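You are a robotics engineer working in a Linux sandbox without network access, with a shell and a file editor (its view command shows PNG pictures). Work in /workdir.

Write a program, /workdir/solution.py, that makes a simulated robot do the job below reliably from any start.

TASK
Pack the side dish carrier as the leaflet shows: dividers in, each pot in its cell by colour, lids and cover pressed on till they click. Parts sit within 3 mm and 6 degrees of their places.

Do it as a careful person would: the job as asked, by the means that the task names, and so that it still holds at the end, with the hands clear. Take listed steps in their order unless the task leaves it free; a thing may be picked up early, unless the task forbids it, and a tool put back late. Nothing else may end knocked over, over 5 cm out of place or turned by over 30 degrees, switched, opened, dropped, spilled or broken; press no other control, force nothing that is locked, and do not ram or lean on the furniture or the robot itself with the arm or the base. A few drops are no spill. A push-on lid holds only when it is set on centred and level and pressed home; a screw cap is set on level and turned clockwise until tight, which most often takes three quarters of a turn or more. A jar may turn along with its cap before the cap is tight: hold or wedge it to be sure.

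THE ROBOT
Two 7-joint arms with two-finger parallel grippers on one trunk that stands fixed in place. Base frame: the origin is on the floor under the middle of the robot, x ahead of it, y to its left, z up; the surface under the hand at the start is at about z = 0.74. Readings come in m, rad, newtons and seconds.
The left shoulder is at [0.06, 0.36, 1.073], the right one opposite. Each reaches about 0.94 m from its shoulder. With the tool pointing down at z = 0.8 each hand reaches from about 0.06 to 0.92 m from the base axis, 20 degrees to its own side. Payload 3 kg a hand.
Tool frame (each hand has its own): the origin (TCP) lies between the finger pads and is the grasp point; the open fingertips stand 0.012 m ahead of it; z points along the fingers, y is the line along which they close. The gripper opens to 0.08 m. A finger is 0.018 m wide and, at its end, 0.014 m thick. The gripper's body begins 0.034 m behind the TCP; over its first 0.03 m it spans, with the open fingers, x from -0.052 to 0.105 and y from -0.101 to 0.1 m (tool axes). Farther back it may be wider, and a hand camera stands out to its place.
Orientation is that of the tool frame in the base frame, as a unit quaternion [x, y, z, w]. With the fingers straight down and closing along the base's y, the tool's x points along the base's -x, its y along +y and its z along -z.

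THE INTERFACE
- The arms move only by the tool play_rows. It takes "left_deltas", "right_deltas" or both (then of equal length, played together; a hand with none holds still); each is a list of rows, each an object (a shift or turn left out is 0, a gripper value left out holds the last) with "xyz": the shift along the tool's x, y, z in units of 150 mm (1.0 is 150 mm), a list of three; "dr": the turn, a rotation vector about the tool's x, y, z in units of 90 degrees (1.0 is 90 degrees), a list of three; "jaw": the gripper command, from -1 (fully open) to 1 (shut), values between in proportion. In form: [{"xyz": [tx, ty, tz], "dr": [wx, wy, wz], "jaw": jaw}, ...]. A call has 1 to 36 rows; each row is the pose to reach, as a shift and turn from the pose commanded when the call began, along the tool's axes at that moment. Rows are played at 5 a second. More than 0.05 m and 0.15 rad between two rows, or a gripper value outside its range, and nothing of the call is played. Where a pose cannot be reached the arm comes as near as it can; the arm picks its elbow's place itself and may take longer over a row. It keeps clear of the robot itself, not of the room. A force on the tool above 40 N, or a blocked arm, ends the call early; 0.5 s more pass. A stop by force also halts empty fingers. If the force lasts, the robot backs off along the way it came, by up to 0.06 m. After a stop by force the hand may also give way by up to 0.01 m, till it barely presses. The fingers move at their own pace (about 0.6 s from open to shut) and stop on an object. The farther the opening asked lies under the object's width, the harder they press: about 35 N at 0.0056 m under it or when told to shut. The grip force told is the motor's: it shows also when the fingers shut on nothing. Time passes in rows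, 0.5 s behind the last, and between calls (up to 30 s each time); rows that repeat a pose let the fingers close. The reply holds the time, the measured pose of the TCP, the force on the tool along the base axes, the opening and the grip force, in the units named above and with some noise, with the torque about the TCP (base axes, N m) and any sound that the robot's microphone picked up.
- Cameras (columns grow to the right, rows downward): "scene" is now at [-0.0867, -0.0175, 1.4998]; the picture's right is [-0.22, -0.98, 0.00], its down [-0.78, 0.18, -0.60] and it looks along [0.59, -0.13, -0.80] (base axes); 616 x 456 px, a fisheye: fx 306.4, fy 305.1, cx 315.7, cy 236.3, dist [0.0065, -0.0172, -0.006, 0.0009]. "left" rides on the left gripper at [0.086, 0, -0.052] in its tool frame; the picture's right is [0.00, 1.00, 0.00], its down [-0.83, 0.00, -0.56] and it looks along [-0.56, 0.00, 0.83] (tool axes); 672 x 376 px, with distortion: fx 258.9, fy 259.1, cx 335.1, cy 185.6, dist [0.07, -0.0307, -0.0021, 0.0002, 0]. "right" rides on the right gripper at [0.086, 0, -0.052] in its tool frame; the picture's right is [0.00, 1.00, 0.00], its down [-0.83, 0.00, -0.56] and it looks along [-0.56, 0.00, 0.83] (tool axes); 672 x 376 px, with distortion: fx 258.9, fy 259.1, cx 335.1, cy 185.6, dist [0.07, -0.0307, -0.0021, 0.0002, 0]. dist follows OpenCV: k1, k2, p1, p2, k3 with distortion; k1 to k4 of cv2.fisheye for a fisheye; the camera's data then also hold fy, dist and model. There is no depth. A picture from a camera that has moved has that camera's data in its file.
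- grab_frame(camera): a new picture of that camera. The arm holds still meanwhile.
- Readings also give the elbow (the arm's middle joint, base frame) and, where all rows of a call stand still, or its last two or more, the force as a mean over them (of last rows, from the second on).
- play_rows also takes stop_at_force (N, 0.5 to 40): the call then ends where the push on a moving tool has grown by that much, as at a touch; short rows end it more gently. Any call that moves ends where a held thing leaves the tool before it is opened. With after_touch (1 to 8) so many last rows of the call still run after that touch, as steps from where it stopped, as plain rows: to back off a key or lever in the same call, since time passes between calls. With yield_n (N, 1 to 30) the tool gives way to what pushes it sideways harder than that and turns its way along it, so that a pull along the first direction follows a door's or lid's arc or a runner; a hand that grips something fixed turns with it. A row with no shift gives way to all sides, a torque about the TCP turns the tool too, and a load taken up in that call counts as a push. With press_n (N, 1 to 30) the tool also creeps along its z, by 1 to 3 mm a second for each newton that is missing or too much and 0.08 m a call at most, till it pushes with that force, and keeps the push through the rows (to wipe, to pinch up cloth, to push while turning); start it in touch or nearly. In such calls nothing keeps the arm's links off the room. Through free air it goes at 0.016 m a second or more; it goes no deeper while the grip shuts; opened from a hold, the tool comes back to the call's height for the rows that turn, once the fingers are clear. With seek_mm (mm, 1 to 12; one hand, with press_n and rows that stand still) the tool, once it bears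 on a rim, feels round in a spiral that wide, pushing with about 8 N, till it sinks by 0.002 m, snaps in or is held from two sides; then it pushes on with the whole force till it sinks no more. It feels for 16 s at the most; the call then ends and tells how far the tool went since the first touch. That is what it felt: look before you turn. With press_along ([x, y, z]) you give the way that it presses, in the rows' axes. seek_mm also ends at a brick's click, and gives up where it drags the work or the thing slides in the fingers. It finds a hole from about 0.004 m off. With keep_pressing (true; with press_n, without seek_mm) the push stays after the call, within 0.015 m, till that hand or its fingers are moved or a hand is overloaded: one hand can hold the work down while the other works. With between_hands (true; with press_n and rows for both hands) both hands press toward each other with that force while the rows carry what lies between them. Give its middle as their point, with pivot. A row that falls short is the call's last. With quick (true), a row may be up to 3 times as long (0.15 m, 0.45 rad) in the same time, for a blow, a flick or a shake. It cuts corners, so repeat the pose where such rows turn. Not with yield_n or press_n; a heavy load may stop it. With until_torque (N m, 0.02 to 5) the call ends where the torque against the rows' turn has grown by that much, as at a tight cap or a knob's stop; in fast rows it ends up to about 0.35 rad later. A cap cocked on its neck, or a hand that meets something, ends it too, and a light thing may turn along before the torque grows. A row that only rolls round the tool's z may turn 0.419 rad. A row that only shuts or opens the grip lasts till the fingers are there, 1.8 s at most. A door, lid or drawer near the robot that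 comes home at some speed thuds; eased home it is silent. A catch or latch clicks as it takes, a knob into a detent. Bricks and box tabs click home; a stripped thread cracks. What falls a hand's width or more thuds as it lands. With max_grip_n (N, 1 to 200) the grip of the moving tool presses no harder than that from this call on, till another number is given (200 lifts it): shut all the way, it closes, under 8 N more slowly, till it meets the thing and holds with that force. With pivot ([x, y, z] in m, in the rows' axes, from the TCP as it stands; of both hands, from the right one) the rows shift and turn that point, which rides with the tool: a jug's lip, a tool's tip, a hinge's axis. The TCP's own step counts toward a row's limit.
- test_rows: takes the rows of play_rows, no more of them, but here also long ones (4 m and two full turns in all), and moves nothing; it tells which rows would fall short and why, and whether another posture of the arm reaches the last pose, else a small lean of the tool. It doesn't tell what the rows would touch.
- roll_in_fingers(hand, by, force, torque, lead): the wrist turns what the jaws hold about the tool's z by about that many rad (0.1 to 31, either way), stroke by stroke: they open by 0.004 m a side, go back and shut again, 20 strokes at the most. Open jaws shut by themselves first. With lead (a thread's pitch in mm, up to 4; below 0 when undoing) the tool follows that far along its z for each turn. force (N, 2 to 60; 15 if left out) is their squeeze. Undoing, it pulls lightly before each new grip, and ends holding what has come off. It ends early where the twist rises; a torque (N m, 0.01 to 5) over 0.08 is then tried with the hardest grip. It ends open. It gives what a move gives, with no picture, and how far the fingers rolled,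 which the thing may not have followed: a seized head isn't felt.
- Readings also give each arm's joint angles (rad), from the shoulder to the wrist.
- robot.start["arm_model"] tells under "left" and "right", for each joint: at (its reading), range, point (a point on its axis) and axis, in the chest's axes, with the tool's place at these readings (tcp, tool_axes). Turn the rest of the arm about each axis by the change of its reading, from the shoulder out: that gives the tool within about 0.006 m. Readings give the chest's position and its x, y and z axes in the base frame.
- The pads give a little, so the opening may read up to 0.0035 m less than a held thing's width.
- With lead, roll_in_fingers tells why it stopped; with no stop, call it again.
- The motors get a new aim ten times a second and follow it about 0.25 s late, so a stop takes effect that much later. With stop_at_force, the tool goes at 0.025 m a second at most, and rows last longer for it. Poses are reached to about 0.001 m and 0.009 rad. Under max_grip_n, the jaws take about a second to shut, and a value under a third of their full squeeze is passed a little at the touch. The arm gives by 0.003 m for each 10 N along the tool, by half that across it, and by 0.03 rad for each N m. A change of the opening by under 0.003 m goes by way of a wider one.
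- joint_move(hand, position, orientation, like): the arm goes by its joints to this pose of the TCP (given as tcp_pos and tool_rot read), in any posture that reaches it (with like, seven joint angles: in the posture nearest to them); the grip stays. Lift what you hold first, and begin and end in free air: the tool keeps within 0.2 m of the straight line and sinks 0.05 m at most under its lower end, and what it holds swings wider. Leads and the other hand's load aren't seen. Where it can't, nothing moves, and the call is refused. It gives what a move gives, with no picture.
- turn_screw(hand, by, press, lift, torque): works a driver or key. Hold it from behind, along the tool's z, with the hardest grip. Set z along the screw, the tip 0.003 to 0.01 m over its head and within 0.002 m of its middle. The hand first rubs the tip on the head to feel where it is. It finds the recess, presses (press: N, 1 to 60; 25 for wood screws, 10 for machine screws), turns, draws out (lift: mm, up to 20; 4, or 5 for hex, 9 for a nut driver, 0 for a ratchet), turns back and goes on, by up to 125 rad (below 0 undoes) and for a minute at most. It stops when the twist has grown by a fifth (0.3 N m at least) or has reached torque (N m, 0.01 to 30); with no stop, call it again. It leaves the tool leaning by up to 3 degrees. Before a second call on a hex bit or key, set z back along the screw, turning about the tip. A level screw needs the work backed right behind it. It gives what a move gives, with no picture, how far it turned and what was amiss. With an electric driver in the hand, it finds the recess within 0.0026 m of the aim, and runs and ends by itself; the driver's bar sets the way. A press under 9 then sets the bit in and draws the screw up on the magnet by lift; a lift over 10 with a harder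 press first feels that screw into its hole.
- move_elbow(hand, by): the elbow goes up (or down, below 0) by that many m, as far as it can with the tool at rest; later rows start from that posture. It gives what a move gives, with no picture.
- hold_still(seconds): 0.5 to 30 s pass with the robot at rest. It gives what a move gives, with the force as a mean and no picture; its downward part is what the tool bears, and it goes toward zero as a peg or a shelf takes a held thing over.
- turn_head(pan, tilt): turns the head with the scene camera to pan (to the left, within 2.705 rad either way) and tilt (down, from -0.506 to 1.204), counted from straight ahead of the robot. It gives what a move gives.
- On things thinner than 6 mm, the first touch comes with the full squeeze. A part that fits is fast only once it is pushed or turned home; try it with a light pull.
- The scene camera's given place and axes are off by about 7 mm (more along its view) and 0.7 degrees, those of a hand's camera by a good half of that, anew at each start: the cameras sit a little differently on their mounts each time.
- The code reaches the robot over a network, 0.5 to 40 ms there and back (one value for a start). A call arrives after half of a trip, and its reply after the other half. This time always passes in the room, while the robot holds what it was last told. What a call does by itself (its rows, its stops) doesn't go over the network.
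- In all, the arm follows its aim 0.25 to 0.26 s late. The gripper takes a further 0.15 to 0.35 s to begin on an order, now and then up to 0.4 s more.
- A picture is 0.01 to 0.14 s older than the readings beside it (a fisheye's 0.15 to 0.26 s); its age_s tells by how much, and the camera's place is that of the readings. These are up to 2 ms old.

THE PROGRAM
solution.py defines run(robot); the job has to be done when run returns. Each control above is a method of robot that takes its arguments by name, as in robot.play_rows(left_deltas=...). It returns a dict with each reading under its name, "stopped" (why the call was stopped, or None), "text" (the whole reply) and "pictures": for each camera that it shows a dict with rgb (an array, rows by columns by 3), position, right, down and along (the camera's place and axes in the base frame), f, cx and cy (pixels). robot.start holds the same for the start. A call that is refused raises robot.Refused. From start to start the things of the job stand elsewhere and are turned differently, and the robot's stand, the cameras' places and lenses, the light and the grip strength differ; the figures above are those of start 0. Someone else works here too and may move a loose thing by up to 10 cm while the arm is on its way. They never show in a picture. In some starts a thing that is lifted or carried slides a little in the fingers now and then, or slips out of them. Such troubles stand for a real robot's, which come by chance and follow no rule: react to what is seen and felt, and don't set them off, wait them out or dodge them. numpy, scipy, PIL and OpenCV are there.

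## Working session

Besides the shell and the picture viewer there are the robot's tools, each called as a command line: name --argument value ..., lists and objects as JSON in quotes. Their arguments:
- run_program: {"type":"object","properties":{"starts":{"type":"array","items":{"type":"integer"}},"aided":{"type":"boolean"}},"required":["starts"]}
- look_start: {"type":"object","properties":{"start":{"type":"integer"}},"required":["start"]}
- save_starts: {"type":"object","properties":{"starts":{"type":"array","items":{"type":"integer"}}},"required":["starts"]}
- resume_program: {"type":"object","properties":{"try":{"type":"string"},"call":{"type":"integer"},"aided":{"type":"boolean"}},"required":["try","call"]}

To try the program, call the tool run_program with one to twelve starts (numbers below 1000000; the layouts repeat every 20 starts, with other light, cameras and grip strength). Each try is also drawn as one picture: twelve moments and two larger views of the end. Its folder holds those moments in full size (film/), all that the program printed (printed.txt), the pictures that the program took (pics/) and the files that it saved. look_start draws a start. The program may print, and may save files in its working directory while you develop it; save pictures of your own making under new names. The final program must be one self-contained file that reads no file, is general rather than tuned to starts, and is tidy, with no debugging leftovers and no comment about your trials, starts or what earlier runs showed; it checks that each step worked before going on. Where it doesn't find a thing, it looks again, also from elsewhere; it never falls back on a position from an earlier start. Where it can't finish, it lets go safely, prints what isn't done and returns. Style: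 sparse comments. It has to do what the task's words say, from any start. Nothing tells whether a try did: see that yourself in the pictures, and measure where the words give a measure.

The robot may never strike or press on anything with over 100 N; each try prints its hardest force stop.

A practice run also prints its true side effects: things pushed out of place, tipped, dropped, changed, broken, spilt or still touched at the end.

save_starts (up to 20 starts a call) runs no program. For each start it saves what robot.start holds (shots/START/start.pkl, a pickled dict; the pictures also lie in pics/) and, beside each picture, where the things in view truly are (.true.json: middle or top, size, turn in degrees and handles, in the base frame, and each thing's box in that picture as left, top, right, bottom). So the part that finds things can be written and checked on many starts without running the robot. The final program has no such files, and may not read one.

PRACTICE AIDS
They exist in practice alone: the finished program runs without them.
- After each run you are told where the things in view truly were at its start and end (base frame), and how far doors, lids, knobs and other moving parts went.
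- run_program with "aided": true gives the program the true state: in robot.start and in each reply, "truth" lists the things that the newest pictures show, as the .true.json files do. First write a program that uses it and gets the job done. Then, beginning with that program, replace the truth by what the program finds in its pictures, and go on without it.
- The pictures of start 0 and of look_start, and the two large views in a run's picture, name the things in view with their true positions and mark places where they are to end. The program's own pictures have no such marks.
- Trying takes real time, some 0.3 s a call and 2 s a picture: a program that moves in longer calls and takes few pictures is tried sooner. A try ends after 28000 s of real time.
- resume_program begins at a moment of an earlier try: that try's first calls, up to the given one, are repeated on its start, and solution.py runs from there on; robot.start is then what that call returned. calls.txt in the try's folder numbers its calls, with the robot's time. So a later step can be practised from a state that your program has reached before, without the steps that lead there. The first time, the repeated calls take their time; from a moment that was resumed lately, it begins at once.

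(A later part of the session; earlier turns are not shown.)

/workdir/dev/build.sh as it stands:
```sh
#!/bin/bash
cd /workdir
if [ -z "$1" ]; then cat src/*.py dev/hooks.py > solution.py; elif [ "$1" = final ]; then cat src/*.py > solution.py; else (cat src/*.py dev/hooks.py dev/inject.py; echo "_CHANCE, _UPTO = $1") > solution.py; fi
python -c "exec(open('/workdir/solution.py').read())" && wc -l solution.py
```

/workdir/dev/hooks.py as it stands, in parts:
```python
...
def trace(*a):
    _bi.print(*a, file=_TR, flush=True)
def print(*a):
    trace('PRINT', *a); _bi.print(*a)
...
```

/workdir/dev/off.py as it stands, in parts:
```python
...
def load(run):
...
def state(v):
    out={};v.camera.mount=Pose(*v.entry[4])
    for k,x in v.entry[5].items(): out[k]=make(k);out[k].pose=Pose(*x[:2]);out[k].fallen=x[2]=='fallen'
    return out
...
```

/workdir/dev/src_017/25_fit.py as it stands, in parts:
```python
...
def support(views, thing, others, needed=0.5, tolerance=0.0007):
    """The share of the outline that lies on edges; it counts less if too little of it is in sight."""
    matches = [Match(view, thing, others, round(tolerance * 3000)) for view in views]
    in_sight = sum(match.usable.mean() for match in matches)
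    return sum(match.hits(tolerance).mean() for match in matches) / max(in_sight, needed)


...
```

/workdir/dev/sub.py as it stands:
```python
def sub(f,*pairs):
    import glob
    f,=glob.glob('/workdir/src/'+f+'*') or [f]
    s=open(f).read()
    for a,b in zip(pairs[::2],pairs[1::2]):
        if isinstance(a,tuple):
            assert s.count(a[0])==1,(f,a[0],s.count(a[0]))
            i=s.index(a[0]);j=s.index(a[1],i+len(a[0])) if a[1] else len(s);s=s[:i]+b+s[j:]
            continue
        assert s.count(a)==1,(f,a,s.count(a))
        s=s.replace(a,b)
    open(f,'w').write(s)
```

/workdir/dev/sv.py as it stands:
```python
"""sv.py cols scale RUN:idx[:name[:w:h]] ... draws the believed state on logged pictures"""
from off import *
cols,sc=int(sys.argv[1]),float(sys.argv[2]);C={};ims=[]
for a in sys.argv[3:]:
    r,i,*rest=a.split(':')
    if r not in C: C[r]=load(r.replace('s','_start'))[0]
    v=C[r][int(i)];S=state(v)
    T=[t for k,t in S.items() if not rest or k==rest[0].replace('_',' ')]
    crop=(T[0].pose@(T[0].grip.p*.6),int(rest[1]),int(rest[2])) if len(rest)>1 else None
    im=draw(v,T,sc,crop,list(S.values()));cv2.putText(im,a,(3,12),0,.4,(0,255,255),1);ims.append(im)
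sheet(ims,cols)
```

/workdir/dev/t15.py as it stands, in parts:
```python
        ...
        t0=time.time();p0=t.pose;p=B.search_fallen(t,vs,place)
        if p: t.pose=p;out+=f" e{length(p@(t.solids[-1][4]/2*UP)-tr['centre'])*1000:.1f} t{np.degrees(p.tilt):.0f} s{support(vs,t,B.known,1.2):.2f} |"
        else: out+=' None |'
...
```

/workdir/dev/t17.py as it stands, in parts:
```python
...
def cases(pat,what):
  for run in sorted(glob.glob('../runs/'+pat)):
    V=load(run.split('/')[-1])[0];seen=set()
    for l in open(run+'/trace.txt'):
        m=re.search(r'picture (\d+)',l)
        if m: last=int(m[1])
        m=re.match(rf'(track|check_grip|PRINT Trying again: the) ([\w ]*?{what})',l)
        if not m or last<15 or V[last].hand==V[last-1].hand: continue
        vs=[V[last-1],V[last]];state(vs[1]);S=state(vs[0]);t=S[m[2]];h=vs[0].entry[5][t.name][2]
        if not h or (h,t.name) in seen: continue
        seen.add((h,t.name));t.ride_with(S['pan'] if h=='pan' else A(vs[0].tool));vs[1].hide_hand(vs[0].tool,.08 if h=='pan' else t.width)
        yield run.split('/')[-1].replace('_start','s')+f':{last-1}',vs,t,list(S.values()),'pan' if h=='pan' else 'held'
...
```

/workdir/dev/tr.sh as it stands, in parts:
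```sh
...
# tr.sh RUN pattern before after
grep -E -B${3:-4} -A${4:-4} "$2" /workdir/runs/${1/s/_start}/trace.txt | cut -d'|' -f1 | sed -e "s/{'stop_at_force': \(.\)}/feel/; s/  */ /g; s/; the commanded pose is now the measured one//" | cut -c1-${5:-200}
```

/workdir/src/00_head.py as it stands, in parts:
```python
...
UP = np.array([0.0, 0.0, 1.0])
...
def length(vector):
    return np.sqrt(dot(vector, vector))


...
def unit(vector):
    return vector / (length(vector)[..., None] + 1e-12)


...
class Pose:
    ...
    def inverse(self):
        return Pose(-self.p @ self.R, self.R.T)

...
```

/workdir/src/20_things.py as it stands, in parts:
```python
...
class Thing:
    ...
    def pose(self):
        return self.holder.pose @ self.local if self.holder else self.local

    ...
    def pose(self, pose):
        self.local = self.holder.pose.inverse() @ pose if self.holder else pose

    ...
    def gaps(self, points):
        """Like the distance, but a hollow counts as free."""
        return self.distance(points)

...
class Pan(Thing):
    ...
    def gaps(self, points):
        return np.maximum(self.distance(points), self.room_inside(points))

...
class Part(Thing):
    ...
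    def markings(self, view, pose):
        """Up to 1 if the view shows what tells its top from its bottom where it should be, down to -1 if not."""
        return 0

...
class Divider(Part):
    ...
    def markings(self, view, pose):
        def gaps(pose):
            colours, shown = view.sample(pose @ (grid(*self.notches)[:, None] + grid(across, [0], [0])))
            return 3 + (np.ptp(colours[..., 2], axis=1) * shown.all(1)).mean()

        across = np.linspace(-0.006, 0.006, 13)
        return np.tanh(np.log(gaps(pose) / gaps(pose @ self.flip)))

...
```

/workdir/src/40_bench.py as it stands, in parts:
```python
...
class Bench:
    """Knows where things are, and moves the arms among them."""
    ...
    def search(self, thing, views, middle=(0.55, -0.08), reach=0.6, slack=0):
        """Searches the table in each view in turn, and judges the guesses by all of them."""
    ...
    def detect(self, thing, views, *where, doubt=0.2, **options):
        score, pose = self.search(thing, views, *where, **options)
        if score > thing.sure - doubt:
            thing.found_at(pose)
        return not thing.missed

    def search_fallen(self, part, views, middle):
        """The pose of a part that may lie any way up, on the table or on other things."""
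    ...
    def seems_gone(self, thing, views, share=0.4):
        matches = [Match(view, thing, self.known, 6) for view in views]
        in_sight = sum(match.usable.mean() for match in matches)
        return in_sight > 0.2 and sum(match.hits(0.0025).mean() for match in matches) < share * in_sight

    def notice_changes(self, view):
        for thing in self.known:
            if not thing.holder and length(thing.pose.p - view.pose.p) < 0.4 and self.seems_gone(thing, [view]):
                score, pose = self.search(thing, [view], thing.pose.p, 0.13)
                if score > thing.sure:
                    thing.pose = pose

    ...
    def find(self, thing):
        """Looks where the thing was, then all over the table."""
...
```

run_program --starts '[7,9,11,14,17,19]' --aided true

```text
start 7: the program ran to its end; ended at 550 s after 269 calls; force stops 0; side effects: none; picture: runs/024_start7/film.png
truly, at the start (base frame, m): carrier pan middle [0.608, -0.137, 0.753], turned -92.0 degrees; long divider middle [0.804, -0.134, 0.762], turned -86.0 degrees; short divider middle [0.745, -0.139, 0.762], turned -86.0 degrees; short divider middle [0.774, -0.137, 0.762], turned -86.0 degrees; kimchi pot middle [0.499, 0.229, 0.763], turned 132.0 degrees; spinach pot middle [0.728, 0.021, 0.763], turned -91.0 degrees; pickled radish pot middle [0.589, 0.158, 0.763], turned -78.0 degrees; black bean pot middle [0.533, 0.045, 0.763], turned 95.0 degrees; bean sprout pot middle [0.763, 0.143, 0.763], turned 2.0 degrees; seaweed pot middle [0.631, 0.03, 0.763], turned -94.0 degrees; pot lid middle [0.457, -0.067, 0.751], turned 164.0 degrees; pot lid middle [0.464, -0.164, 0.751], turned 101.0 degrees; pot lid middle [0.454, -0.26, 0.751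], turned 100.0 degrees; pot lid middle [0.52, -0.369, 0.751], turned 116.0 degrees; pot lid middle [0.626, -0.38, 0.751], turned 67.0 degrees; pot lid middle [0.745, -0.326, 0.751], turned -92.0 degrees
truly, at the end (base frame, m): carrier pan middle [0.579, -0.195, 0.753], turned -94.0 degrees; long divider middle [0.579, -0.195, 0.761], turned -94.0 degrees; short divider middle [0.581, -0.161, 0.761], turned -4.0 degrees; short divider middle [0.577, -0.229, 0.761], turned -4.0 degrees; kimchi pot middle [0.499, 0.229, 0.763], turned 132.0 degrees; spinach pot middle [0.728, 0.021, 0.763], turned -91.0 degrees; pickled radish pot middle [0.589, 0.158, 0.763], turned -78.0 degrees; black bean pot middle [0.533, 0.045, 0.763], turned 95.0 degrees; bean sprout pot middle [0.763, 0.143, 0.763], turned 2.0 degrees; seaweed pot middle [0.631, 0.03, 0.763], turned -94.0 degrees; pot lid middle [0.457, -0.067, 0.751], turned 164.0 degrees; pot lid middle [0.464, -0.164, 0.751], turned 101.0 degrees; pot lid middle [0.454, -0.26, 0.751], turned 100.0 degrees; pot lid middle [0.52, -0.369, 0.751], turned 116.0 degrees; pot lid middle [0.626, -0.38, 0.751], turned 67.0 degrees; pot lid middle [0.745, -0.326, 0.751], turned -92.0 degrees
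Trying again: the long divider has left the fingers.
Trying again: the left arm did not arrive (out of reach).
The long divider sits 6 mm off in the fingers.
Trying again: the left short divider has left the fingers.
Trying again: the right short divider has left the fingers.
The carrier is packed.

start 9: the program ran to its end; ended at 255 s after 138 calls; force stops 0; side effects: none; picture: runs/024_start9/film.png
truly, at the start (base frame, m): carrier pan middle [0.605, -0.17, 0.753], turned -90.0 degrees; long divider middle [0.792, -0.193, 0.762], turned -95.0 degrees; short divider middle [0.732, -0.188, 0.762], turned -95.0 degrees; short divider middle [0.762, -0.19, 0.762], turned -95.0 degrees; kimchi pot middle [0.463, 0.138, 0.763], turned 26.0 degrees; spinach pot middle [0.725, -0.041, 0.763], turned 83.0 degrees; pickled radish pot middle [0.567, 0.114, 0.763], turned -69.0 degrees; black bean pot middle [0.522, 0.037, 0.763], turned 88.0 degrees; bean sprout pot middle [0.691, 0.21, 0.763], turned 38.0 degrees; seaweed pot middle [0.704, 0.033, 0.763], turned -99.0 degrees; pot lid middle [0.473, -0.073, 0.751], turned -129.0 degrees; pot lid middle [0.479, -0.167, 0.751], turned 92.0 degrees; pot lid middle [0.452, -0.26, 0.751], turned -61.0 degrees; pot lid middle [0.539, -0.363, 0.751], turned 67.0 degrees; pot lid middle [0.625, -0.328, 0.751], turned 92.0 degrees; pot lid middle [0.769, -0.351, 0.751], turned 40.0 degrees
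truly, at the end (base frame, m): carrier pan middle [0.605, -0.17, 0.753], turned -90.0 degrees; long divider middle [0.605, -0.17, 0.761], turned -90.0 degrees; short divider middle [0.605, -0.136, 0.761], turned 180.0 degrees; short divider middle [0.606, -0.204, 0.761], turned -180.0 degrees; kimchi pot middle [0.463, 0.138, 0.763], turned 26.0 degrees; spinach pot middle [0.725, -0.041, 0.763], turned 83.0 degrees; pickled radish pot middle [0.567, 0.114, 0.763], turned -69.0 degrees; black bean pot middle [0.522, 0.037, 0.763], turned 88.0 degrees; bean sprout pot middle [0.691, 0.21, 0.763], turned 38.0 degrees; seaweed pot middle [0.704, 0.033, 0.763], turned -99.0 degrees; pot lid middle [0.473, -0.073, 0.751], turned -129.0 degrees; pot lid middle [0.479, -0.167, 0.751], turned 92.0 degrees; pot lid middle [0.452, -0.26, 0.751], turned -61.0 degrees; pot lid middle [0.539, -0.363, 0.751], turned 67.0 degrees; pot lid middle [0.625, -0.328, 0.751], turned 92.0 degrees; pot lid middle [0.769, -0.351, 0.751], turned 40.0 degrees
Trying again: the long divider has left the fingers.
Trying again: the left short divider has left the fingers.
Trying again: the right short divider has left the fingers.
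The carrier is packed.

start 11: the program ran to its end; ended at 738 s after 343 calls; force stops 0; side effects: none; picture: runs/024_start11/film.png
truly, at the start (base frame, m): carrier pan middle [0.605, -0.184, 0.753], turned -88.0 degrees; long divider middle [0.779, -0.131, 0.762], turned -83.0 degrees; short divider middle [0.72, -0.138, 0.762], turned -83.0 degrees; short divider middle [0.75, -0.135, 0.762], turned -83.0 degrees; kimchi pot middle [0.5, 0.201, 0.763], turned -142.0 degrees; spinach pot middle [0.689, 0.022, 0.763], turned -76.0 degrees; pickled radish pot middle [0.612, 0.119, 0.763], turned -147.0 degrees; black bean pot middle [0.51, 0.0, 0.763], turned -176.0 degrees; bean sprout pot middle [0.635, 0.25, 0.763], turned -167.0 degrees; seaweed pot middle [0.606, -0.028, 0.763], turned 83.0 degrees; pot lid middle [0.475, -0.078, 0.751], turned 90.0 degrees; pot lid middle [0.458, -0.172, 0.751], turned 112.0 degrees; pot lid middle [0.454, -0.298, 0.751], turned 75.0 degrees; pot lid middle [0.535, -0.345, 0.751], turned 90.0 degrees; pot lid middle [0.61, -0.34, 0.751], turned 91.0 degrees; pot lid middle [0.764, -0.344, 0.751], turned 89.0 degrees
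truly, at the end (base frame, m): carrier pan middle [0.605, -0.184, 0.753], turned -88.0 degrees; long divider middle [0.75, -0.05, 0.76], turned -70.0 degrees; short divider middle [0.607, -0.218, 0.761], turned -88.0 degrees; short divider middle [0.738, -0.054, 0.762], turned -68.0 degrees; kimchi pot middle [0.5, 0.201, 0.763], turned -142.0 degrees; spinach pot middle [0.688, 0.02, 0.763], turned -82.0 degrees; pickled radish pot middle [0.612, 0.119, 0.763], turned -147.0 degrees; black bean pot middle [0.51, 0.0, 0.763], turned -176.0 degrees; bean sprout pot middle [0.635, 0.25, 0.763], turned -167.0 degrees; seaweed pot middle [0.606, -0.028, 0.763], turned 83.0 degrees; pot lid middle [0.475, -0.078, 0.751], turned 90.0 degrees; pot lid middle [0.458, -0.172, 0.751], turned 112.0 degrees; pot lid middle [0.454, -0.298, 0.751], turned 75.0 degrees; pot lid middle [0.535, -0.345, 0.751], turned 90.0 degrees; pot lid middle [0.61, -0.34, 0.751], turned 91.0 degrees; pot lid middle [0.764, -0.344, 0.751], turned 89.0 degrees
Trying again: the long divider has left the fingers.
The left short divider has moved.
The left short divider has moved.
Trying again: the hand met something on its way down to the left short divider.
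Trying again: the left arm did not arrive (out of reach).
The left short divider has moved.
The left short divider has moved.
Trying again: the left arm did not arrive (out of reach).
The left short divider has moved.
The left short divider has moved.
The left short divider has moved.
The left short divider has moved.
Trying again: the left short divider keeps moving.
Trying again: the hand met something on its way down to the left short divider.
Trying again: the hand met something on its way down to the left short divider.
The left short divider has moved.
The left short divider has moved.
The left short divider has moved.
The left short divider has moved.
Trying again: the left short divider keeps moving.
Trying again: the hand met something on its way down to the left short divider.
The left short divider has moved.
Trying again: the hand met something on its way down to the left short divider.
Trying again: the hand met something on its way down to the left short divider.
Trying again: the hand met something on its way down to the left short divider.
Trying again: the hand met something on its way down to the left short divider.
Trying again: the hand met something on its way down to the left short divider.
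Trying again: the hand met something on its way down to the left short divider.
Trying again: the hand met something on its way down to the left short divider.
The left short divider has moved.
Trying again: the hand met something on its way down to the left short divider.
SKIP left short divider the left short divider would not go into its place
Trying again: the right short divider is not where it was.
SKIP right short divider there is no room to set the green pot down
The carrier is packed.

start 14: the program ran to its end; ended at 347 s after 187 calls; force stops 0; side effects: none; picture: runs/024_start14/film.png
truly, at the start (base frame, m): carrier pan middle [0.505, -0.005, 0.753], turned -90.0 degrees; long divider middle [0.685, 0.003, 0.762], turned -74.0 degrees; short divider middle [0.627, -0.013, 0.762], turned -74.0 degrees; short divider middle [0.656, -0.005, 0.762], turned -74.0 degrees; kimchi pot middle [0.428, 0.318, 0.763], turned -155.0 degrees; spinach pot middle [0.615, 0.179, 0.763], turned 7.0 degrees; pickled radish pot middle [0.674, 0.353, 0.763], turned 108.0 degrees; black bean pot middle [0.373, 0.184, 0.763], turned 114.0 degrees; bean sprout pot middle [0.614, 0.26, 0.763], turned -18.0 degrees; seaweed pot middle [0.48, 0.21, 0.763], turned -104.0 degrees; pot lid middle [0.349, 0.092, 0.751], turned 103.0 degrees; pot lid middle [0.367, -0.01, 0.751], turned 89.0 degrees; pot lid middle [0.344, -0.133, 0.751], turned 92.0 degrees; pot lid middle [0.445, -0.187, 0.751], turned 98.0 degrees; pot lid middle [0.53, -0.183, 0.751], turned 93.0 degrees; pot lid middle [0.672, -0.157, 0.751], turned 124.0 degrees
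truly, at the end (base frame, m): carrier pan middle [0.505, -0.005, 0.753], turned -90.0 degrees; long divider middle [0.505, -0.005, 0.761], turned -90.0 degrees; short divider middle [0.504, 0.029, 0.761], turned -180.0 degrees; short divider middle [0.505, -0.039, 0.761], turned 0.0 degrees; kimchi pot middle [0.428, 0.318, 0.763], turned -155.0 degrees; spinach pot middle [0.615, 0.179, 0.763], turned 7.0 degrees; pickled radish pot middle [0.674, 0.353, 0.763], turned 108.0 degrees; black bean pot middle [0.373, 0.184, 0.763], turned 114.0 degrees; bean sprout pot middle [0.614, 0.26, 0.763], turned -18.0 degrees; seaweed pot middle [0.48, 0.21, 0.763], turned -104.0 degrees; pot lid middle [0.349, 0.092, 0.751], turned 103.0 degrees; pot lid middle [0.367, -0.01, 0.751], turned 89.0 degrees; pot lid middle [0.344, -0.133, 0.751], turned 92.0 degrees; pot lid middle [0.445, -0.187, 0.751], turned 98.0 degrees; pot lid middle [0.53, -0.183, 0.751], turned 93.0 degrees; pot lid middle [0.672, -0.157, 0.751], turned 124.0 degrees
Trying again: the long divider has left the fingers.
Trying again: the left short divider has left the fingers.
Trying again: the right arm did not arrive (out of reach).
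Trying again: the right short divider has left the fingers.
The carrier is packed.

start 17: the program ran to its end; ended at 327 s after 167 calls; force stops 0; side effects: none; picture: runs/024_start17/film.png
truly, at the start (base frame, m): carrier pan middle [0.506, -0.074, 0.753], turned -88.0 degrees; long divider middle [0.701, -0.14, 0.762], turned -80.0 degrees; short divider middle [0.642, -0.15, 0.762], turned -80.0 degrees; short divider middle [0.672, -0.145, 0.762], turned -80.0 degrees; kimchi pot middle [0.392, 0.219, 0.763], turned -94.0 degrees; spinach pot middle [0.627, 0.096, 0.763], turned -24.0 degrees; pickled radish pot middle [0.477, 0.221, 0.763], turned -110.0 degrees; black bean pot middle [0.39, 0.126, 0.763], turned -175.0 degrees; bean sprout pot middle [0.623, 0.192, 0.763], turned -85.0 degrees; seaweed pot middle [0.531, 0.129, 0.763], turned 176.0 degrees; pot lid middle [0.327, 0.039, 0.751], turned -127.0 degrees; pot lid middle [0.369, -0.058, 0.751], turned -114.0 degrees; pot lid middle [0.363, -0.159, 0.751], turned -106.0 degrees; pot lid middle [0.416, -0.289, 0.751], turned 92.0 degrees; pot lid middle [0.511, -0.256, 0.751], turned 99.0 degrees; pot lid middle [0.627, -0.288, 0.751], turned -68.0 degrees
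truly, at the end (base frame, m): carrier pan middle [0.506, -0.074, 0.753], turned -88.0 degrees; long divider middle [0.506, -0.074, 0.761], turned -88.0 degrees; short divider middle [0.504, -0.04, 0.761], turned 2.0 degrees; short divider middle [0.507, -0.108, 0.761], turned -178.0 degrees; kimchi pot middle [0.392, 0.219, 0.763], turned -94.0 degrees; spinach pot middle [0.627, 0.096, 0.763], turned -24.0 degrees; pickled radish pot middle [0.477, 0.221, 0.763], turned -110.0 degrees; black bean pot middle [0.39, 0.126, 0.763], turned -175.0 degrees; bean sprout pot middle [0.623, 0.192, 0.763], turned -85.0 degrees; seaweed pot middle [0.531, 0.129, 0.763], turned 176.0 degrees; pot lid middle [0.327, 0.039, 0.751], turned -127.0 degrees; pot lid middle [0.369, -0.058, 0.751], turned -114.0 degrees; pot lid middle [0.363, -0.159, 0.751], turned -106.0 degrees; pot lid middle [0.416, -0.289, 0.751], turned 92.0 degrees; pot lid middle [0.511, -0.256, 0.751], turned 99.0 degrees; pot lid middle [0.719, -0.307, 0.751], turned -68.0 degrees
Trying again: the long divider has left the fingers.
Trying again: the left short divider has left the fingers.
Trying again: the right short divider has left the fingers.
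The carrier is packed.

start 19: the program ran to its end; ended at 308 s after 150 calls; force stops 0; side effects: none; picture: runs/024_start19/film.png
truly, at the start (base frame, m): carrier pan middle [0.609, -0.136, 0.753], turned -88.0 degrees; long divider middle [0.782, -0.146, 0.762], turned -93.0 degrees; short divider middle [0.722, -0.142, 0.762], turned -93.0 degrees; short divider middle [0.752, -0.144, 0.762], turned -93.0 degrees; kimchi pot middle [0.532, 0.176, 0.763], turned 71.0 degrees; spinach pot middle [0.769, 0.041, 0.763], turned -112.0 degrees; pickled radish pot middle [0.631, 0.244, 0.763], turned -61.0 degrees; black bean pot middle [0.466, 0.075, 0.763], turned 121.0 degrees; bean sprout pot middle [0.761, 0.162, 0.763], turned 154.0 degrees; seaweed pot middle [0.679, 0.036, 0.763], turned 129.0 degrees; pot lid middle [0.481, -0.031, 0.751], turned 82.0 degrees; pot lid middle [0.427, -0.117, 0.751], turned 111.0 degrees; pot lid middle [0.441, -0.233, 0.751], turned 17.0 degrees; pot lid middle [0.511, -0.333, 0.751], turned 111.0 degrees; pot lid middle [0.61, -0.306, 0.751], turned 65.0 degrees; pot lid middle [0.765, -0.323, 0.751], turned 176.0 degrees
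truly, at the end (base frame, m): carrier pan middle [0.609, -0.136, 0.753], turned -88.0 degrees; long divider middle [0.609, -0.135, 0.761], turned -88.0 degrees; short divider middle [0.732, -0.145, 0.762], turned -94.0 degrees; short divider middle [0.741, -0.143, 0.762], turned -95.0 degrees; kimchi pot middle [0.532, 0.176, 0.763], turned 71.0 degrees; spinach pot middle [0.769, 0.041, 0.763], turned -112.0 degrees; pickled radish pot middle [0.631, 0.244, 0.763], turned -61.0 degrees; black bean pot middle [0.466, 0.075, 0.763], turned 121.0 degrees; bean sprout pot middle [0.761, 0.162, 0.763], turned 154.0 degrees; seaweed pot middle [0.679, 0.036, 0.763], turned 129.0 degrees; pot lid middle [0.481, -0.031, 0.751], turned 82.0 degrees; pot lid middle [0.427, -0.117, 0.751], turned 111.0 degrees; pot lid middle [0.441, -0.233, 0.751], turned 17.0 degrees; pot lid middle [0.511, -0.333, 0.751], turned 111.0 degrees; pot lid middle [0.61, -0.306, 0.751], turned 65.0 degrees; pot lid middle [0.765, -0.323, 0.751], turned 176.0 degrees
Trying again: the long divider has left the fingers.
Trying again: the left arm did not arrive (out of reach).
Trying again: the left short divider has left the fingers.
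Trying again: the hand met something on its way down to the left short divider.
Trying again: the fingers shut to 8 mm on the left short divider.
SKIP left short divider no hand can get at the left short divider
SKIP right short divider no hand can get at the right short divider
The carrier is packed.
```

```bash
cd /workdir/dev; grep -n -E "press_n|FALLEN|PLAN|PRINT|INJECT|detect long|track long|check_grip|INSPECT" ../runs/024_start11/trace.txt | cut -d'|' -f1 | sed -e "s/  */ /g; s/; the commanded pose is now the measured one//; s/ divider//; s/PRINT Trying again/!/" | cut -c1-150 | sed -n '4,26p';  grep -n -E "press_n|FALLEN|PLAN|PRINT|INJECT|t pan|k pan" ../runs/024_start7/trace.txt | cut -d'|' -f1 | sed -e "s/  */ /g; s/ divider//; s/PRINT Trying again/!/" | cut -c1-130 | grep -B7 -A1 -E 'pan.*moved [1-9][0-9]\.'
```

```text
61:INJECT long row 4 [ 0.7648 -0.1353 0.8441]
64:!: the long has left the fingers.
74:detect long False 0.12->0.12 at [ 0.6812 -0.1609 0.8071] y1.640 moved 0.0 err[-80.5 -25. 66.1] tilt 2/43 1s
75:FALLEN long True pics [15, 16, 17] s 1.00 at [ 0.7615 -0.1359 0.7576] err[ 0.5 0.1 -0.4] tilt 139/43 3s
78: #52 t124.8 r n8 [ 0.7647 -0.1355 0.7745] y0.12 e[ 2.7 0.2 -3.5] [ 2 -9 2] F[4.5, 1.4, 11.4] w0.0397 {'press_n': 12} 
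79: #53 t129.2 r n10 [ 0.796 -0.0589 0.7596] y0.50 e[ -1.7 -2.6 -14.9] [ 3 -6 -11] F[-1.5, -5.9, 11.8] w0.0396 {'press_n': 12, 'stop_at_force': 26} 
94:detect long True 0.07->0.71 at [ 0.727 -0.0609 0.745 ] y1.970 moved 278.4 err[-51. 16.1 4. ] tilt 0/43 2s
95:PLAN long right cost 0.7 [18. 0. 32.] [0. 0. 0.] open 0.013 makeshift False yaw 0.00 0s
98:track long None 0.68->0.68 fit 0.69 [-0. -0.4 0. ] [0 0 2] at [ 0.727 -0.0609 0.745 ] y1.970 moved 0.0 err[-51. 16.1 4. ] tilt 0/43 1s
113:check_grip long True 0.52->0.52 fit 0.53 [-1.5 0. -0.4] [ 0 13 0] at [ 0.6053 -0.1834 0.7916] y1.602 moved 0.0 err[-172.8 -107.4 50.6] tilt 0/43 0
122:track long None 0.64->0.61 fit 0.64 [ 0.4 1.5 -0. ] [0 0 2] at [ 0.6058 -0.1838 0.7439] y-1.536 moved 1.0 err[-172.2 -107.9 2.9] tilt 0/43 0s
123:INSPECT [('long', True, 1.0)]
125:PLAN left short right cost 0.7 [-18. 0. 32.] [0. 0. 0.] open 0.013 makeshift False yaw 0.00 0s
130:PRINT The left short has moved.
131:PLAN left short right cost 2.5 [18. 0. 36.] [0.08 0. 0. ] open 0.013 makeshift False yaw 3.14 0s
136:PRINT The left short has moved.
137:PLAN left short right cost 1.7 [-18. 0. 32.] [0.08 0. 0. ] open 0.013 makeshift False yaw 3.14 0s
145:!: the hand met something on its way down to the left short.
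155:FALLEN left short True pics [33, 34, 35] s 0.84 at [ 0.7646 -0.0459 0.7595] err[-0.4 33.1 -2.5] tilt 137/8 3s
158: #106 t232.6 r n8 [ 0.7678 -0.0444 0.778 ] y0.39 e[ 2.3 1.5 -3.8] [ 0 -10 3] F[5.0, 2.0, 10.5] w0.0403 {'press_n': 12} 
159: #107 t236.5 r n10 [0.7366 0.0183 0.7568] y0.39 e[ 0.5 -5.2 -21.2] [-13 -9 -1] F[0.6, -10.4, 13.6] w0.0416 {'press_n': 12, 'stop_at_force': 26} 
175:PLAN left short right cost 3.0 [-55. 0. 36.] [0. 0. 0.] open 0.013 makeshift False yaw 3.14 0s
182:!: the left arm did not arrive (out of reach).
64:!: the long has left the fingers.
75:FALLEN long False pics [15, 16, 17] s 0.14 at [ 0.6505 -0.1389 0.814 ] err[-61.5 -2.9 73. ] tilt 1/90 7s
83:FALLEN long True pics [18, 19, 20] s 1.00 at [ 0.7115 -0.1363 0.742 ] err[-0.5 -0.3 1. ] tilt 88/90 3s
90:FALLEN long True pics [21, 22, 23] s 0.95 at [ 0.711 -0.1361 0.7421] err[-1. -0.1 1.1] tilt 97/90 3s
91:PLAN long right cost 11.3 [96.5 13. 17. ] [-0. 2.22 2.22] open 0.040 makeshift True yaw 0.00 0s
108:!: the left arm did not arrive (out of reach).
112:PLAN UNWIND left [ 0.836 -1.422 -1.077 2.573 -1.066 1.7 -0.367] [ 0.504 -0.941 -0.949 2.63 -0.761 1.286 -0.627] None [-0.2 -0.
120:detect pan True 0.00->0.93 at [ 0.5792 -0.1951 0.74 ] y1.512 moved 66.9 err[ 0.2 -0.1 0. ] tilt 0/0 1s
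126:PRINT The long sits 6 mm off in the fingers.
```

```bash
cd /workdir/dev; sed -n '91,100p' ../runs/024_start7/trace.txt | cut -d'|' -f1 | sed -e "s/  */ /g; s/ divider//" | cut -c1-150; python sv.py 4 1.5 024s11:15:long_divider:200:150 024s11:16:long_divider:200:150 024s11:21:right_short_divider:200:150 024s11:22:right_short_divider:200:150 024s7:21:long_divider:200:150 024s7:22:long_divider:200:150 024s7:23:long_divider:200:150 024s19:-2:right_short_divider:200:150; grep -h -E "^(track|check_grip|detect) long" ../runs/01[26]*/trace.txt | awk '{print $1, $5}' | sed 's/ .*->/ /' | sort | awk '{a[$1]=a[$1]" "$2} END{for(k in a) print k, a[k]}';  grep -h -E "^(track|check_grip|detect) (left|right) short" ../runs/01[26]*/trace.txt | awk '{print $1, $6}' | sed 's/ .*->/ /' | sort | awk '{a[$1]=a[$1]" "$2} END{for(k in a) print k, a[k]}' | cut -c1-200
```

```text
PLAN long right cost 11.3 [96.5 13. 17. ] [-0. 2.22 2.22] open 0.040 makeshift True yaw 0.00 0s
 #63 t139.9 r n19 [ 0.7174 -0.2328 0.8057] y1.65 e[-0.7 -0.5 1.2] [0 3 1] F[-0.2, 0.7, -0.7] w0.04 
 #64 t143.5 r n14 [ 0.7182 -0.2319 0.7522] y1.64 e[0.1 0.4 1.7] [0 3 0] F[0.1, -0.1, 0.2] w0.0396 {'stop_at_force': 4} TOUCH 
 #65 t145.2 r n3 [ 0.7182 -0.2319 0.7522] y1.64 e[0. 0. 0.] [0 0 0] F[0.4, 0.4, -0.2] w0.0334 {'max_grip_n': 7} 
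 #66 t146.2 r n2 [ 0.7182 -0.2319 0.7522] y1.64 e[0. 0. 0.] [0 0 0] F[0.2, -0.6, 0.9] w0.0328 {'max_grip_n': 30} 
 #67 t147.5 r n4 [ 0.7182 -0.2313 0.7675] y1.64 e[0. 0.6 0.3] [0 3 0] F[-0.3, -0.1, 0.1] w0.0328 
 #68 t152.1 r n20 [0.4043 0.0033 0.9491] y0.01 e[ 0.4 -1.2 -0.5] [3 0 6] F[-0.1, 0.2, 0.0] w0.0328 
 #69 t156.9 l n21 [0.4904 0.1059 1.0365] y3.14 e[-2.8 -0.7 -0.9] [ 5 2 -9] F[0.2, -0.8, -0.2] w0.04 
 #70 t158.8 l n7 [0.4939 0.0397 0.9695] y3.14 e[ 0.3 0. -0.5] [ 5 2 -9] F[0.1, 0.5, -0.3] w0.04 
 #71 t160.7 l n7 [0.4938 0.0214 0.9522] y-3.14 e[ 0. -0.6 -0. ] [ 3 2 -7] F[0.6, -0.4, 0.8] w0.04 {'stop_at_force': 4} 
check_grip  0.63 0.69 0.70 0.75 0.75 0.81 0.81 0.82 0.84 0.84 0.87 0.90 0.93 0.95 0.97 0.97 0.98 1.00
detect  0.62 0.65 0.74 0.80 0.82 0.82 0.82 0.82 0.82 0.83 0.83 0.83 0.83 0.83 0.84 0.84 0.87 0.88
track  0.59 0.59 0.64 0.67 0.67 0.68 0.70 0.73 0.73 0.75 0.76 0.76 0.77 0.77 0.77 0.78 0.80 0.81 0.85 0.88 0.89 0.90 0.90 0.90 0.90 0.91 0.92 0.93 0.96 0.97 0.98 0.99
check_grip  0.32 0.37 0.58 0.60 0.64 0.72 0.73 0.77 0.79 0.80 0.82 0.84 0.86 0.86 0.86 0.86 0.91 0.91 0.91 0.91 0.92 0.92 0.93 0.94 0.94 0.94 0.95 0.95 0.96 0.97 0.98 0.98 0.99
detect  0.66 0.66 0.67 0.68 0.69 0.72 0.73 0.74 0.75 0.76 0.77 0.78 0.78 0.78 0.79 0.79 0.80 0.81 0.83 0.83 0.83 0.86 0.86 0.87 0.87 0.88 0.88 0.90 0.90 0.91 0.91 0.94
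track  0.61 0.61 0.67 0.67 0.70 0.71 0.73 0.73 0.73 0.74 0.74 0.76 0.76 0.76 0.77 0.78 0.80 0.80 0.81 0.81 0.82 0.82 0.84 0.85 0.85 0.86 0.87 0.87 0.87 0.87 0.87 0.88 0.88 0.88 0.88 0.89 0.89 0.89 0.8
```

View /workdir/dev/m.png

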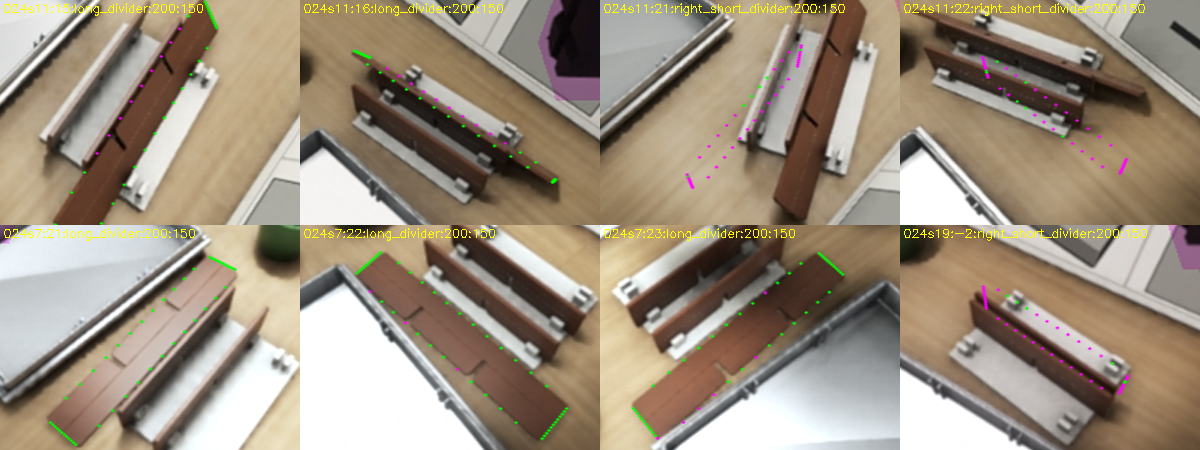

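```bash
cd /workdir/dev; nproc; cat > t27.py <<'EOF'
"""markings of true vs flipped pose on logged, correctly fitted dividers"""
from off import *
import re
rows=[]
for d in sorted(glob.glob('/workdir/runs/0[12]*')):
    if int(d.split('/')[-1][:3])<17: continue
    L=[l for l in open(d+'/trace.txt') if l.startswith('FALLEN') and 'divider True' in l]
    if not L: continue
    V=load(d.split('/')[-1])[0]
    for l in L:
        name=re.match('FALLEN (.*divider)',l)[1];i=int(re.search(r'pics \[(\d+)',l)[1])
        m=re.search(r'err\[(.*)\] tilt (\d+)/(\d+)',l)
        if not m or length(np.array(m[1].split(),float))>3: continue
        a,b=int(m[2]),int(m[3])
        if abs(b-90)<7 or min(abs(a-b),abs(180-a-b))>8: continue
        vs=[V[i+k] for k in range(3)];S=state(vs[0]);t=S[name]
        wrong=abs(a-b)>abs(180-a-b)
        if wrong: t.pose=t.pose@t.flip
        for v in vs: v.entry=None
        rows.append((f'{d.split("/")[-1]}:{i}:{name[:5]}',b,wrong,[[float(t.markings(v,t.pose)),abs(unit(t.pose.inverse()@v.pose.p-t.middle)[1])] for v in vs]))
print(len(rows))
for n,b,w,M in rows:
    M=np.array(M);a=M[:,0].mean();c=(M[:,0]*M[:,1]**2).sum()/((M[:,1]**2).sum()+.1)
    if w or a<.15 or c<.15: print(n,b,'WRONG'*w,f'{a:.2f} {c:.2f}',M.T.ravel())
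EOF
python t27.py
```

```text
2Traceback (most recent call last):
  File "/workdir/dev/t27.py", line 7, in <module>
    L=[l for l in open(d+'/trace.txt') if l.startswith('FALLEN') and 'divider True' in l]
                  ~~~~^^^^^^^^^^^^^^^^
FileNotFoundError: [Errno 2] No such file or directory: '/workdir/runs/018_start8/trace.txt'
```

```bash
cd /workdir/dev; sed -i "s/\[:3\])<17: continue/[:3])<19: continue/" t27.py; python t27.py
```

```text
74
019_start3:39:right 0  0.14 0.39 [-0.53  0.57  0.37  0.03  0.47  0.03]
020_start16:51:left  0  0.18 -0.22 [-0.55  0.69  0.4   0.31  0.1   0.02]
020_start8:30:left  0  -0.10 -0.43 [-0.66 -0.55  0.91  0.32  0.52  0.08]
020_start8:37:right 0  -0.07 0.03 [ 0.41  0.22 -0.83  0.18  0.43  0.23]
024_start11:15:long  43 WRONG -0.19 0.65 [ 0.92 -0.67 -0.82  0.59  0.09  0.11]
```

```bash
cd /workdir/dev; python - <<'EOF'
from sub import sub
sub('20', '''        across = np.linspace(-0.006, 0.006, 13)
        return np.tanh(np.log(gaps(pose) / gaps(pose @ self.flip)))
''', '''        facing, across = unit(pose.inverse() @ view.pose.p - self.middle)[1], np.linspace(-0.006, 0.006, 13)
        return min(1, 3 * facing ** 2) * np.tanh(np.log(gaps(pose) / gaps(pose @ self.flip)))
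''')
sub('40', '''            if self.detect(thing, views, doubt=0.07):
                return
''', '''            if self.detect(thing, views, doubt=-0.15 if isinstance(thing, Divider) else 0.07):  # they look alike
                return
            self.notice_changes(views[1])
''', '''            if not thing.holder and length(thing.pose.p - view.pose.p) < 0.4 and self.seems_gone(thing, [view]):
''', '''            standing = not (thing.holder or thing.missed or thing.fallen)
            if standing and length(thing.pose.p - view.pose.p) < 0.4 and self.seems_gone(thing, [view]):
''')
EOF
cat > t28.py <<'EOF'
"""find() on logged look-arounds: RUN:first:name"""
from off import *
C={}
for a in sys.argv[1:]:
    run,i,name=a.split(':');name=name.replace('_',' ')+' divider';i=int(i)
    if run not in C: C={run:load(run.replace('s','_start'))[0]}
    V=C[run];vs=[V[i+k] for k in range(3)];S=state(V[i-1]);S0=state(vs[0]);t=S0[name]=S[name];S=S0
    for x in S.values(): x.missed=x is t
    B=Bench.__new__(Bench);B.things=list(S.values());t.fallen=False
    place=np.mean([v.pose@(.29*UP) for v in vs],0)[:2]
    how='detect'
    if not B.detect(t,vs,doubt=-.15):
        B.notice_changes(vs[1]);p=B.search_fallen(t,vs,place);how='fallen' if p else 'NONE';t.pose=p or t.pose
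    out=''
    for k,x in S.items():
        if 'divider' in k:
            T=[y for v in vs for y in v.entry[6] or [] if k.split()[-2] in y['name']];tr=min(T,key=lambda y:length(x.pose@x.middle-y['centre']))
            out+=f" | {k[:5]} e{length(x.pose@x.middle-tr['centre'])*1000:.0f} t{np.degrees(x.pose.tilt):.0f}/{tr['tilt']}"
    print(a,how,f'{support(vs,t,B.known,1.2):.2f}',out)
EOF
python t28.py 024s11:15:long 024s11:21:long 022s18:15:long 022s18:23:long 022s18:34:long 022s18:39:long 022s10:58:left_short
```

```text
024s11:15:long fallen 1.00  | long  e0 t41/43 | left  e0 t0/0 | right e2 t0/9
024s11:21:long fallen 0.93  | long  e1 t42/43 | left  e50 t0/0 | right e1 t0/0
022s18:15:long fallen 0.76  | long  e7 t39/13 | left  e0 t0/0 | right e2 t0/8
022s18:23:long fallen 0.69  | long  e4 t16/13 | left  e0 t0/0 | right e2 t0/8
022s18:34:long fallen 0.69  | long  e48 t0/13 | left  e0 t0/0 | right e2 t0/8
022s18:39:long fallen 0.69  | long  e6 t164/13 | left  e0 t0/0 | right e2 t0/8
022s10:58:left_short fallen 0.99  | long  e1 t0/0 | left  e1 t104/100 | right e1 t0/0
```

```bash
cd /workdir/dev; python - <<'EOF'
from sub import sub
sub('20', '''    clicks, needs_watching, stands_alone = False, False, True
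''', '''    clicks, needs_watching, stands_alone = False, False, True
    upright_bias = 0.04  # how much more readily it is taken to have landed right side up
''', '''    height = 0.034
''', '''    height, upright_bias = 0.034, 0.1
''')
sub('40', 'score += 0.04 * ((pose.tilt < 0.12) + pose.R[2, 2])', 'score += 0.04 * (pose.tilt < 0.12) + part.upright_bias * pose.R[2, 2]')
EOF
python t28.py 022s18:39:long 024s11:21:long 023s7:21:long 022s10:22:left_short; ./build.sh; tail -3 ../solution.py; cat ../src/10_view.py
```

```text
022s18:39:long NONE 0.47  | long  e48 t0/13 | left  e0 t0/0 | right e2 t0/8
024s11:21:long fallen 0.93  | long  e1 t42/43 | left  e50 t0/0 | right e1 t0/0
023s7:21:long fallen 0.97  | long  e1 t93/90 | left  e1 t0/0 | right e1 t0/0
022s10:22:left_short fallen 0.96  | long  e1 t0/0 | left  e1 t97/100 | right e1 t0/0
1733 solution.py
    q = self.read('joint angles'); _unw(self)
    if length(q[:3]) > 1.4: trace('PLAN UNWIND', self.name, q, self.read('joint angles'), self.reply['stopped'], _mm(self.pose.p - self.aim.p))
Arm.unwind = _unw2

# ---------------------------------------------------------------- pictures

LENS = Pose([0.0863, 0, -0.052], turn([0, -0.5969, 0]) @ turn(np.pi / 2 * UP))
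FINGERTIP = grid([-0.011, 0.011], [-0.001, 0.017], [-0.012, 0.014])
FINGER = np.vstack([grid([-0.011, 0.011], [0, 0.018], [-0.004]), grid([-0.015, 0.015], [0, 0.045], [-0.04])])
PALM = grid([-0.03, 0.03], [-0.104, 0.104], [-0.035, -0.13])
WRIST = grid([-0.05, 0.05], [-0.05, 0.05], [-0.1, -0.25])
CAMERA_BODY = grid([0, 0.11], [-0.023, 0.023], [-0.034, -0.1])


def camera_pose(picture):
    axes = np.transpose([picture["right"], picture["down"], picture["along"]])
    return Pose(picture["position"], turn(turn_vector(axes)))


def opponent_colours(rgb):
    """Warmth, redness beyond that of the table's wood, and brightness, freed of the colour cast."""
    pixels = rgb[::3, ::3].reshape(-1, 3).astype(float)
    pixels = pixels[(pixels.min(1) > 30) & (pixels.max(1) < 245)]
    cast = np.ones(3)
    for tolerance in (0.16, 0.08, 0.05):
        grey = pixels[(np.ptp(pixels / cast, axis=1) < tolerance * pixels.max(1)) & (pixels.min(1) > 70)]
        if len(grey) > 50:
            cast = np.median(grey / grey.mean(1, keepdims=True), 0)
    r, g, b = (pixels / cast).T
    wood = (r - b > 0.2 * r) & (r - b < 0.55 * r) & (r > g) & (g > b)
    hue = np.median((r - g)[wood] / (g - b)[wood]) if wood.sum() > 50 else 0.75
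    r, g, b = cv2.split(cv2.GaussianBlur(rgb / cast, (0, 0), 0.6))
    return np.dstack([r - b, r - g - np.clip(hue, 0.6, 0.9) * (g - b), g]).astype(np.float32)


def tints(colours):
    """Relative warmth, relative redness and log brightness."""
    warmth, redness, green = np.moveaxis(colours, -1, 0)
    level = np.maximum(green, 0) + np.maximum(warmth, 0) / 2 + 10
    return np.stack([warmth / level, redness / level, 0.35 * np.log(level)], -1)


class Camera:
    """What is learnt about one camera: the offset of its readings and how it sits on its mount."""

    def __init__(self, picture, tool):
        given, nominal = camera_pose(picture), tool @ LENS
        self.shift, self.twist = nominal.p - given.p, nominal.R @ given.R.T
        self.mount = Pose()

    def nudge(self, step):
        self.mount = self.mount.nudged(step)


class View:
    def __init__(self, picture, camera):
        self.picture, self.camera = picture, camera
        given = camera_pose(picture)
        self.nominal = Pose(given.p + camera.shift, camera.twist @ given.R)
        self.colours = opponent_colours(picture["rgb"])
        self.clear = np.pad(np.ones(np.subtract(self.colours.shape[:2], 8), np.uint8), 4)

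    @property
    def pose(self):
        return self.nominal @ self.camera.mount

    def project(self, points):
        local = self.pose.inverse() @ points
        depth = np.maximum(local[..., 2], length(local[..., :2]) / 8)
        x, y = local[..., 0] / depth, local[..., 1] / depth
        k1, k2, p1, p2, k3 = self.picture["dist"]
        r = np.minimum(x * x + y * y, 2.6)
        gain = 1 + r * (k1 + r * (k2 + r * k3)) + 2 * (p1 * y + p2 * x)
        return np.stack([self.picture["f"] * (x * gain + p2 * r) + self.picture["cx"],
                         self.picture["fy"] * (y * gain + p1 * r) + self.picture["cy"]], -1).astype(np.float32)

    def sample(self, points):
        """The colours at a table of points, and which of them the picture shows."""
        blocks = np.array_split(self.project(points), len(points) // 30000 + 1)
        return (np.vstack([cv2.remap(self.colours, pixels, None, cv2.INTER_CUBIC) for pixels in blocks]),
                np.vstack([cv2.remap(self.clear, pixels, None, cv2.INTER_NEAREST) for pixels in blocks]) > 0)

    def shows(self, points):
        return self.sample(points[:, None])[1][:, 0]

    def tint(self, places, patch, percentile=50):
        return np.percentile(tints(self.sample(places[:, None] + patch)[0]), percentile, axis=1)

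    def hide(self, corners):
        cv2.fillConvexPoly(self.clear, cv2.convexHull(self.project(corners).astype(np.int32)), 0)

    def hide_fingers(self, tool, opening):
        for side in (-1, 1):
            for corners in (FINGERTIP, FINGER):
                self.hide(tool @ ((corners + [0, opening / 2, 0]) * [1, side, 1]))

    def hide_hand(self, tool, opening):
        self.hide_fingers(tool, opening)
        for corners in (PALM, WRIST, CAMERA_BODY):
            self.hide(tool @ corners)
```

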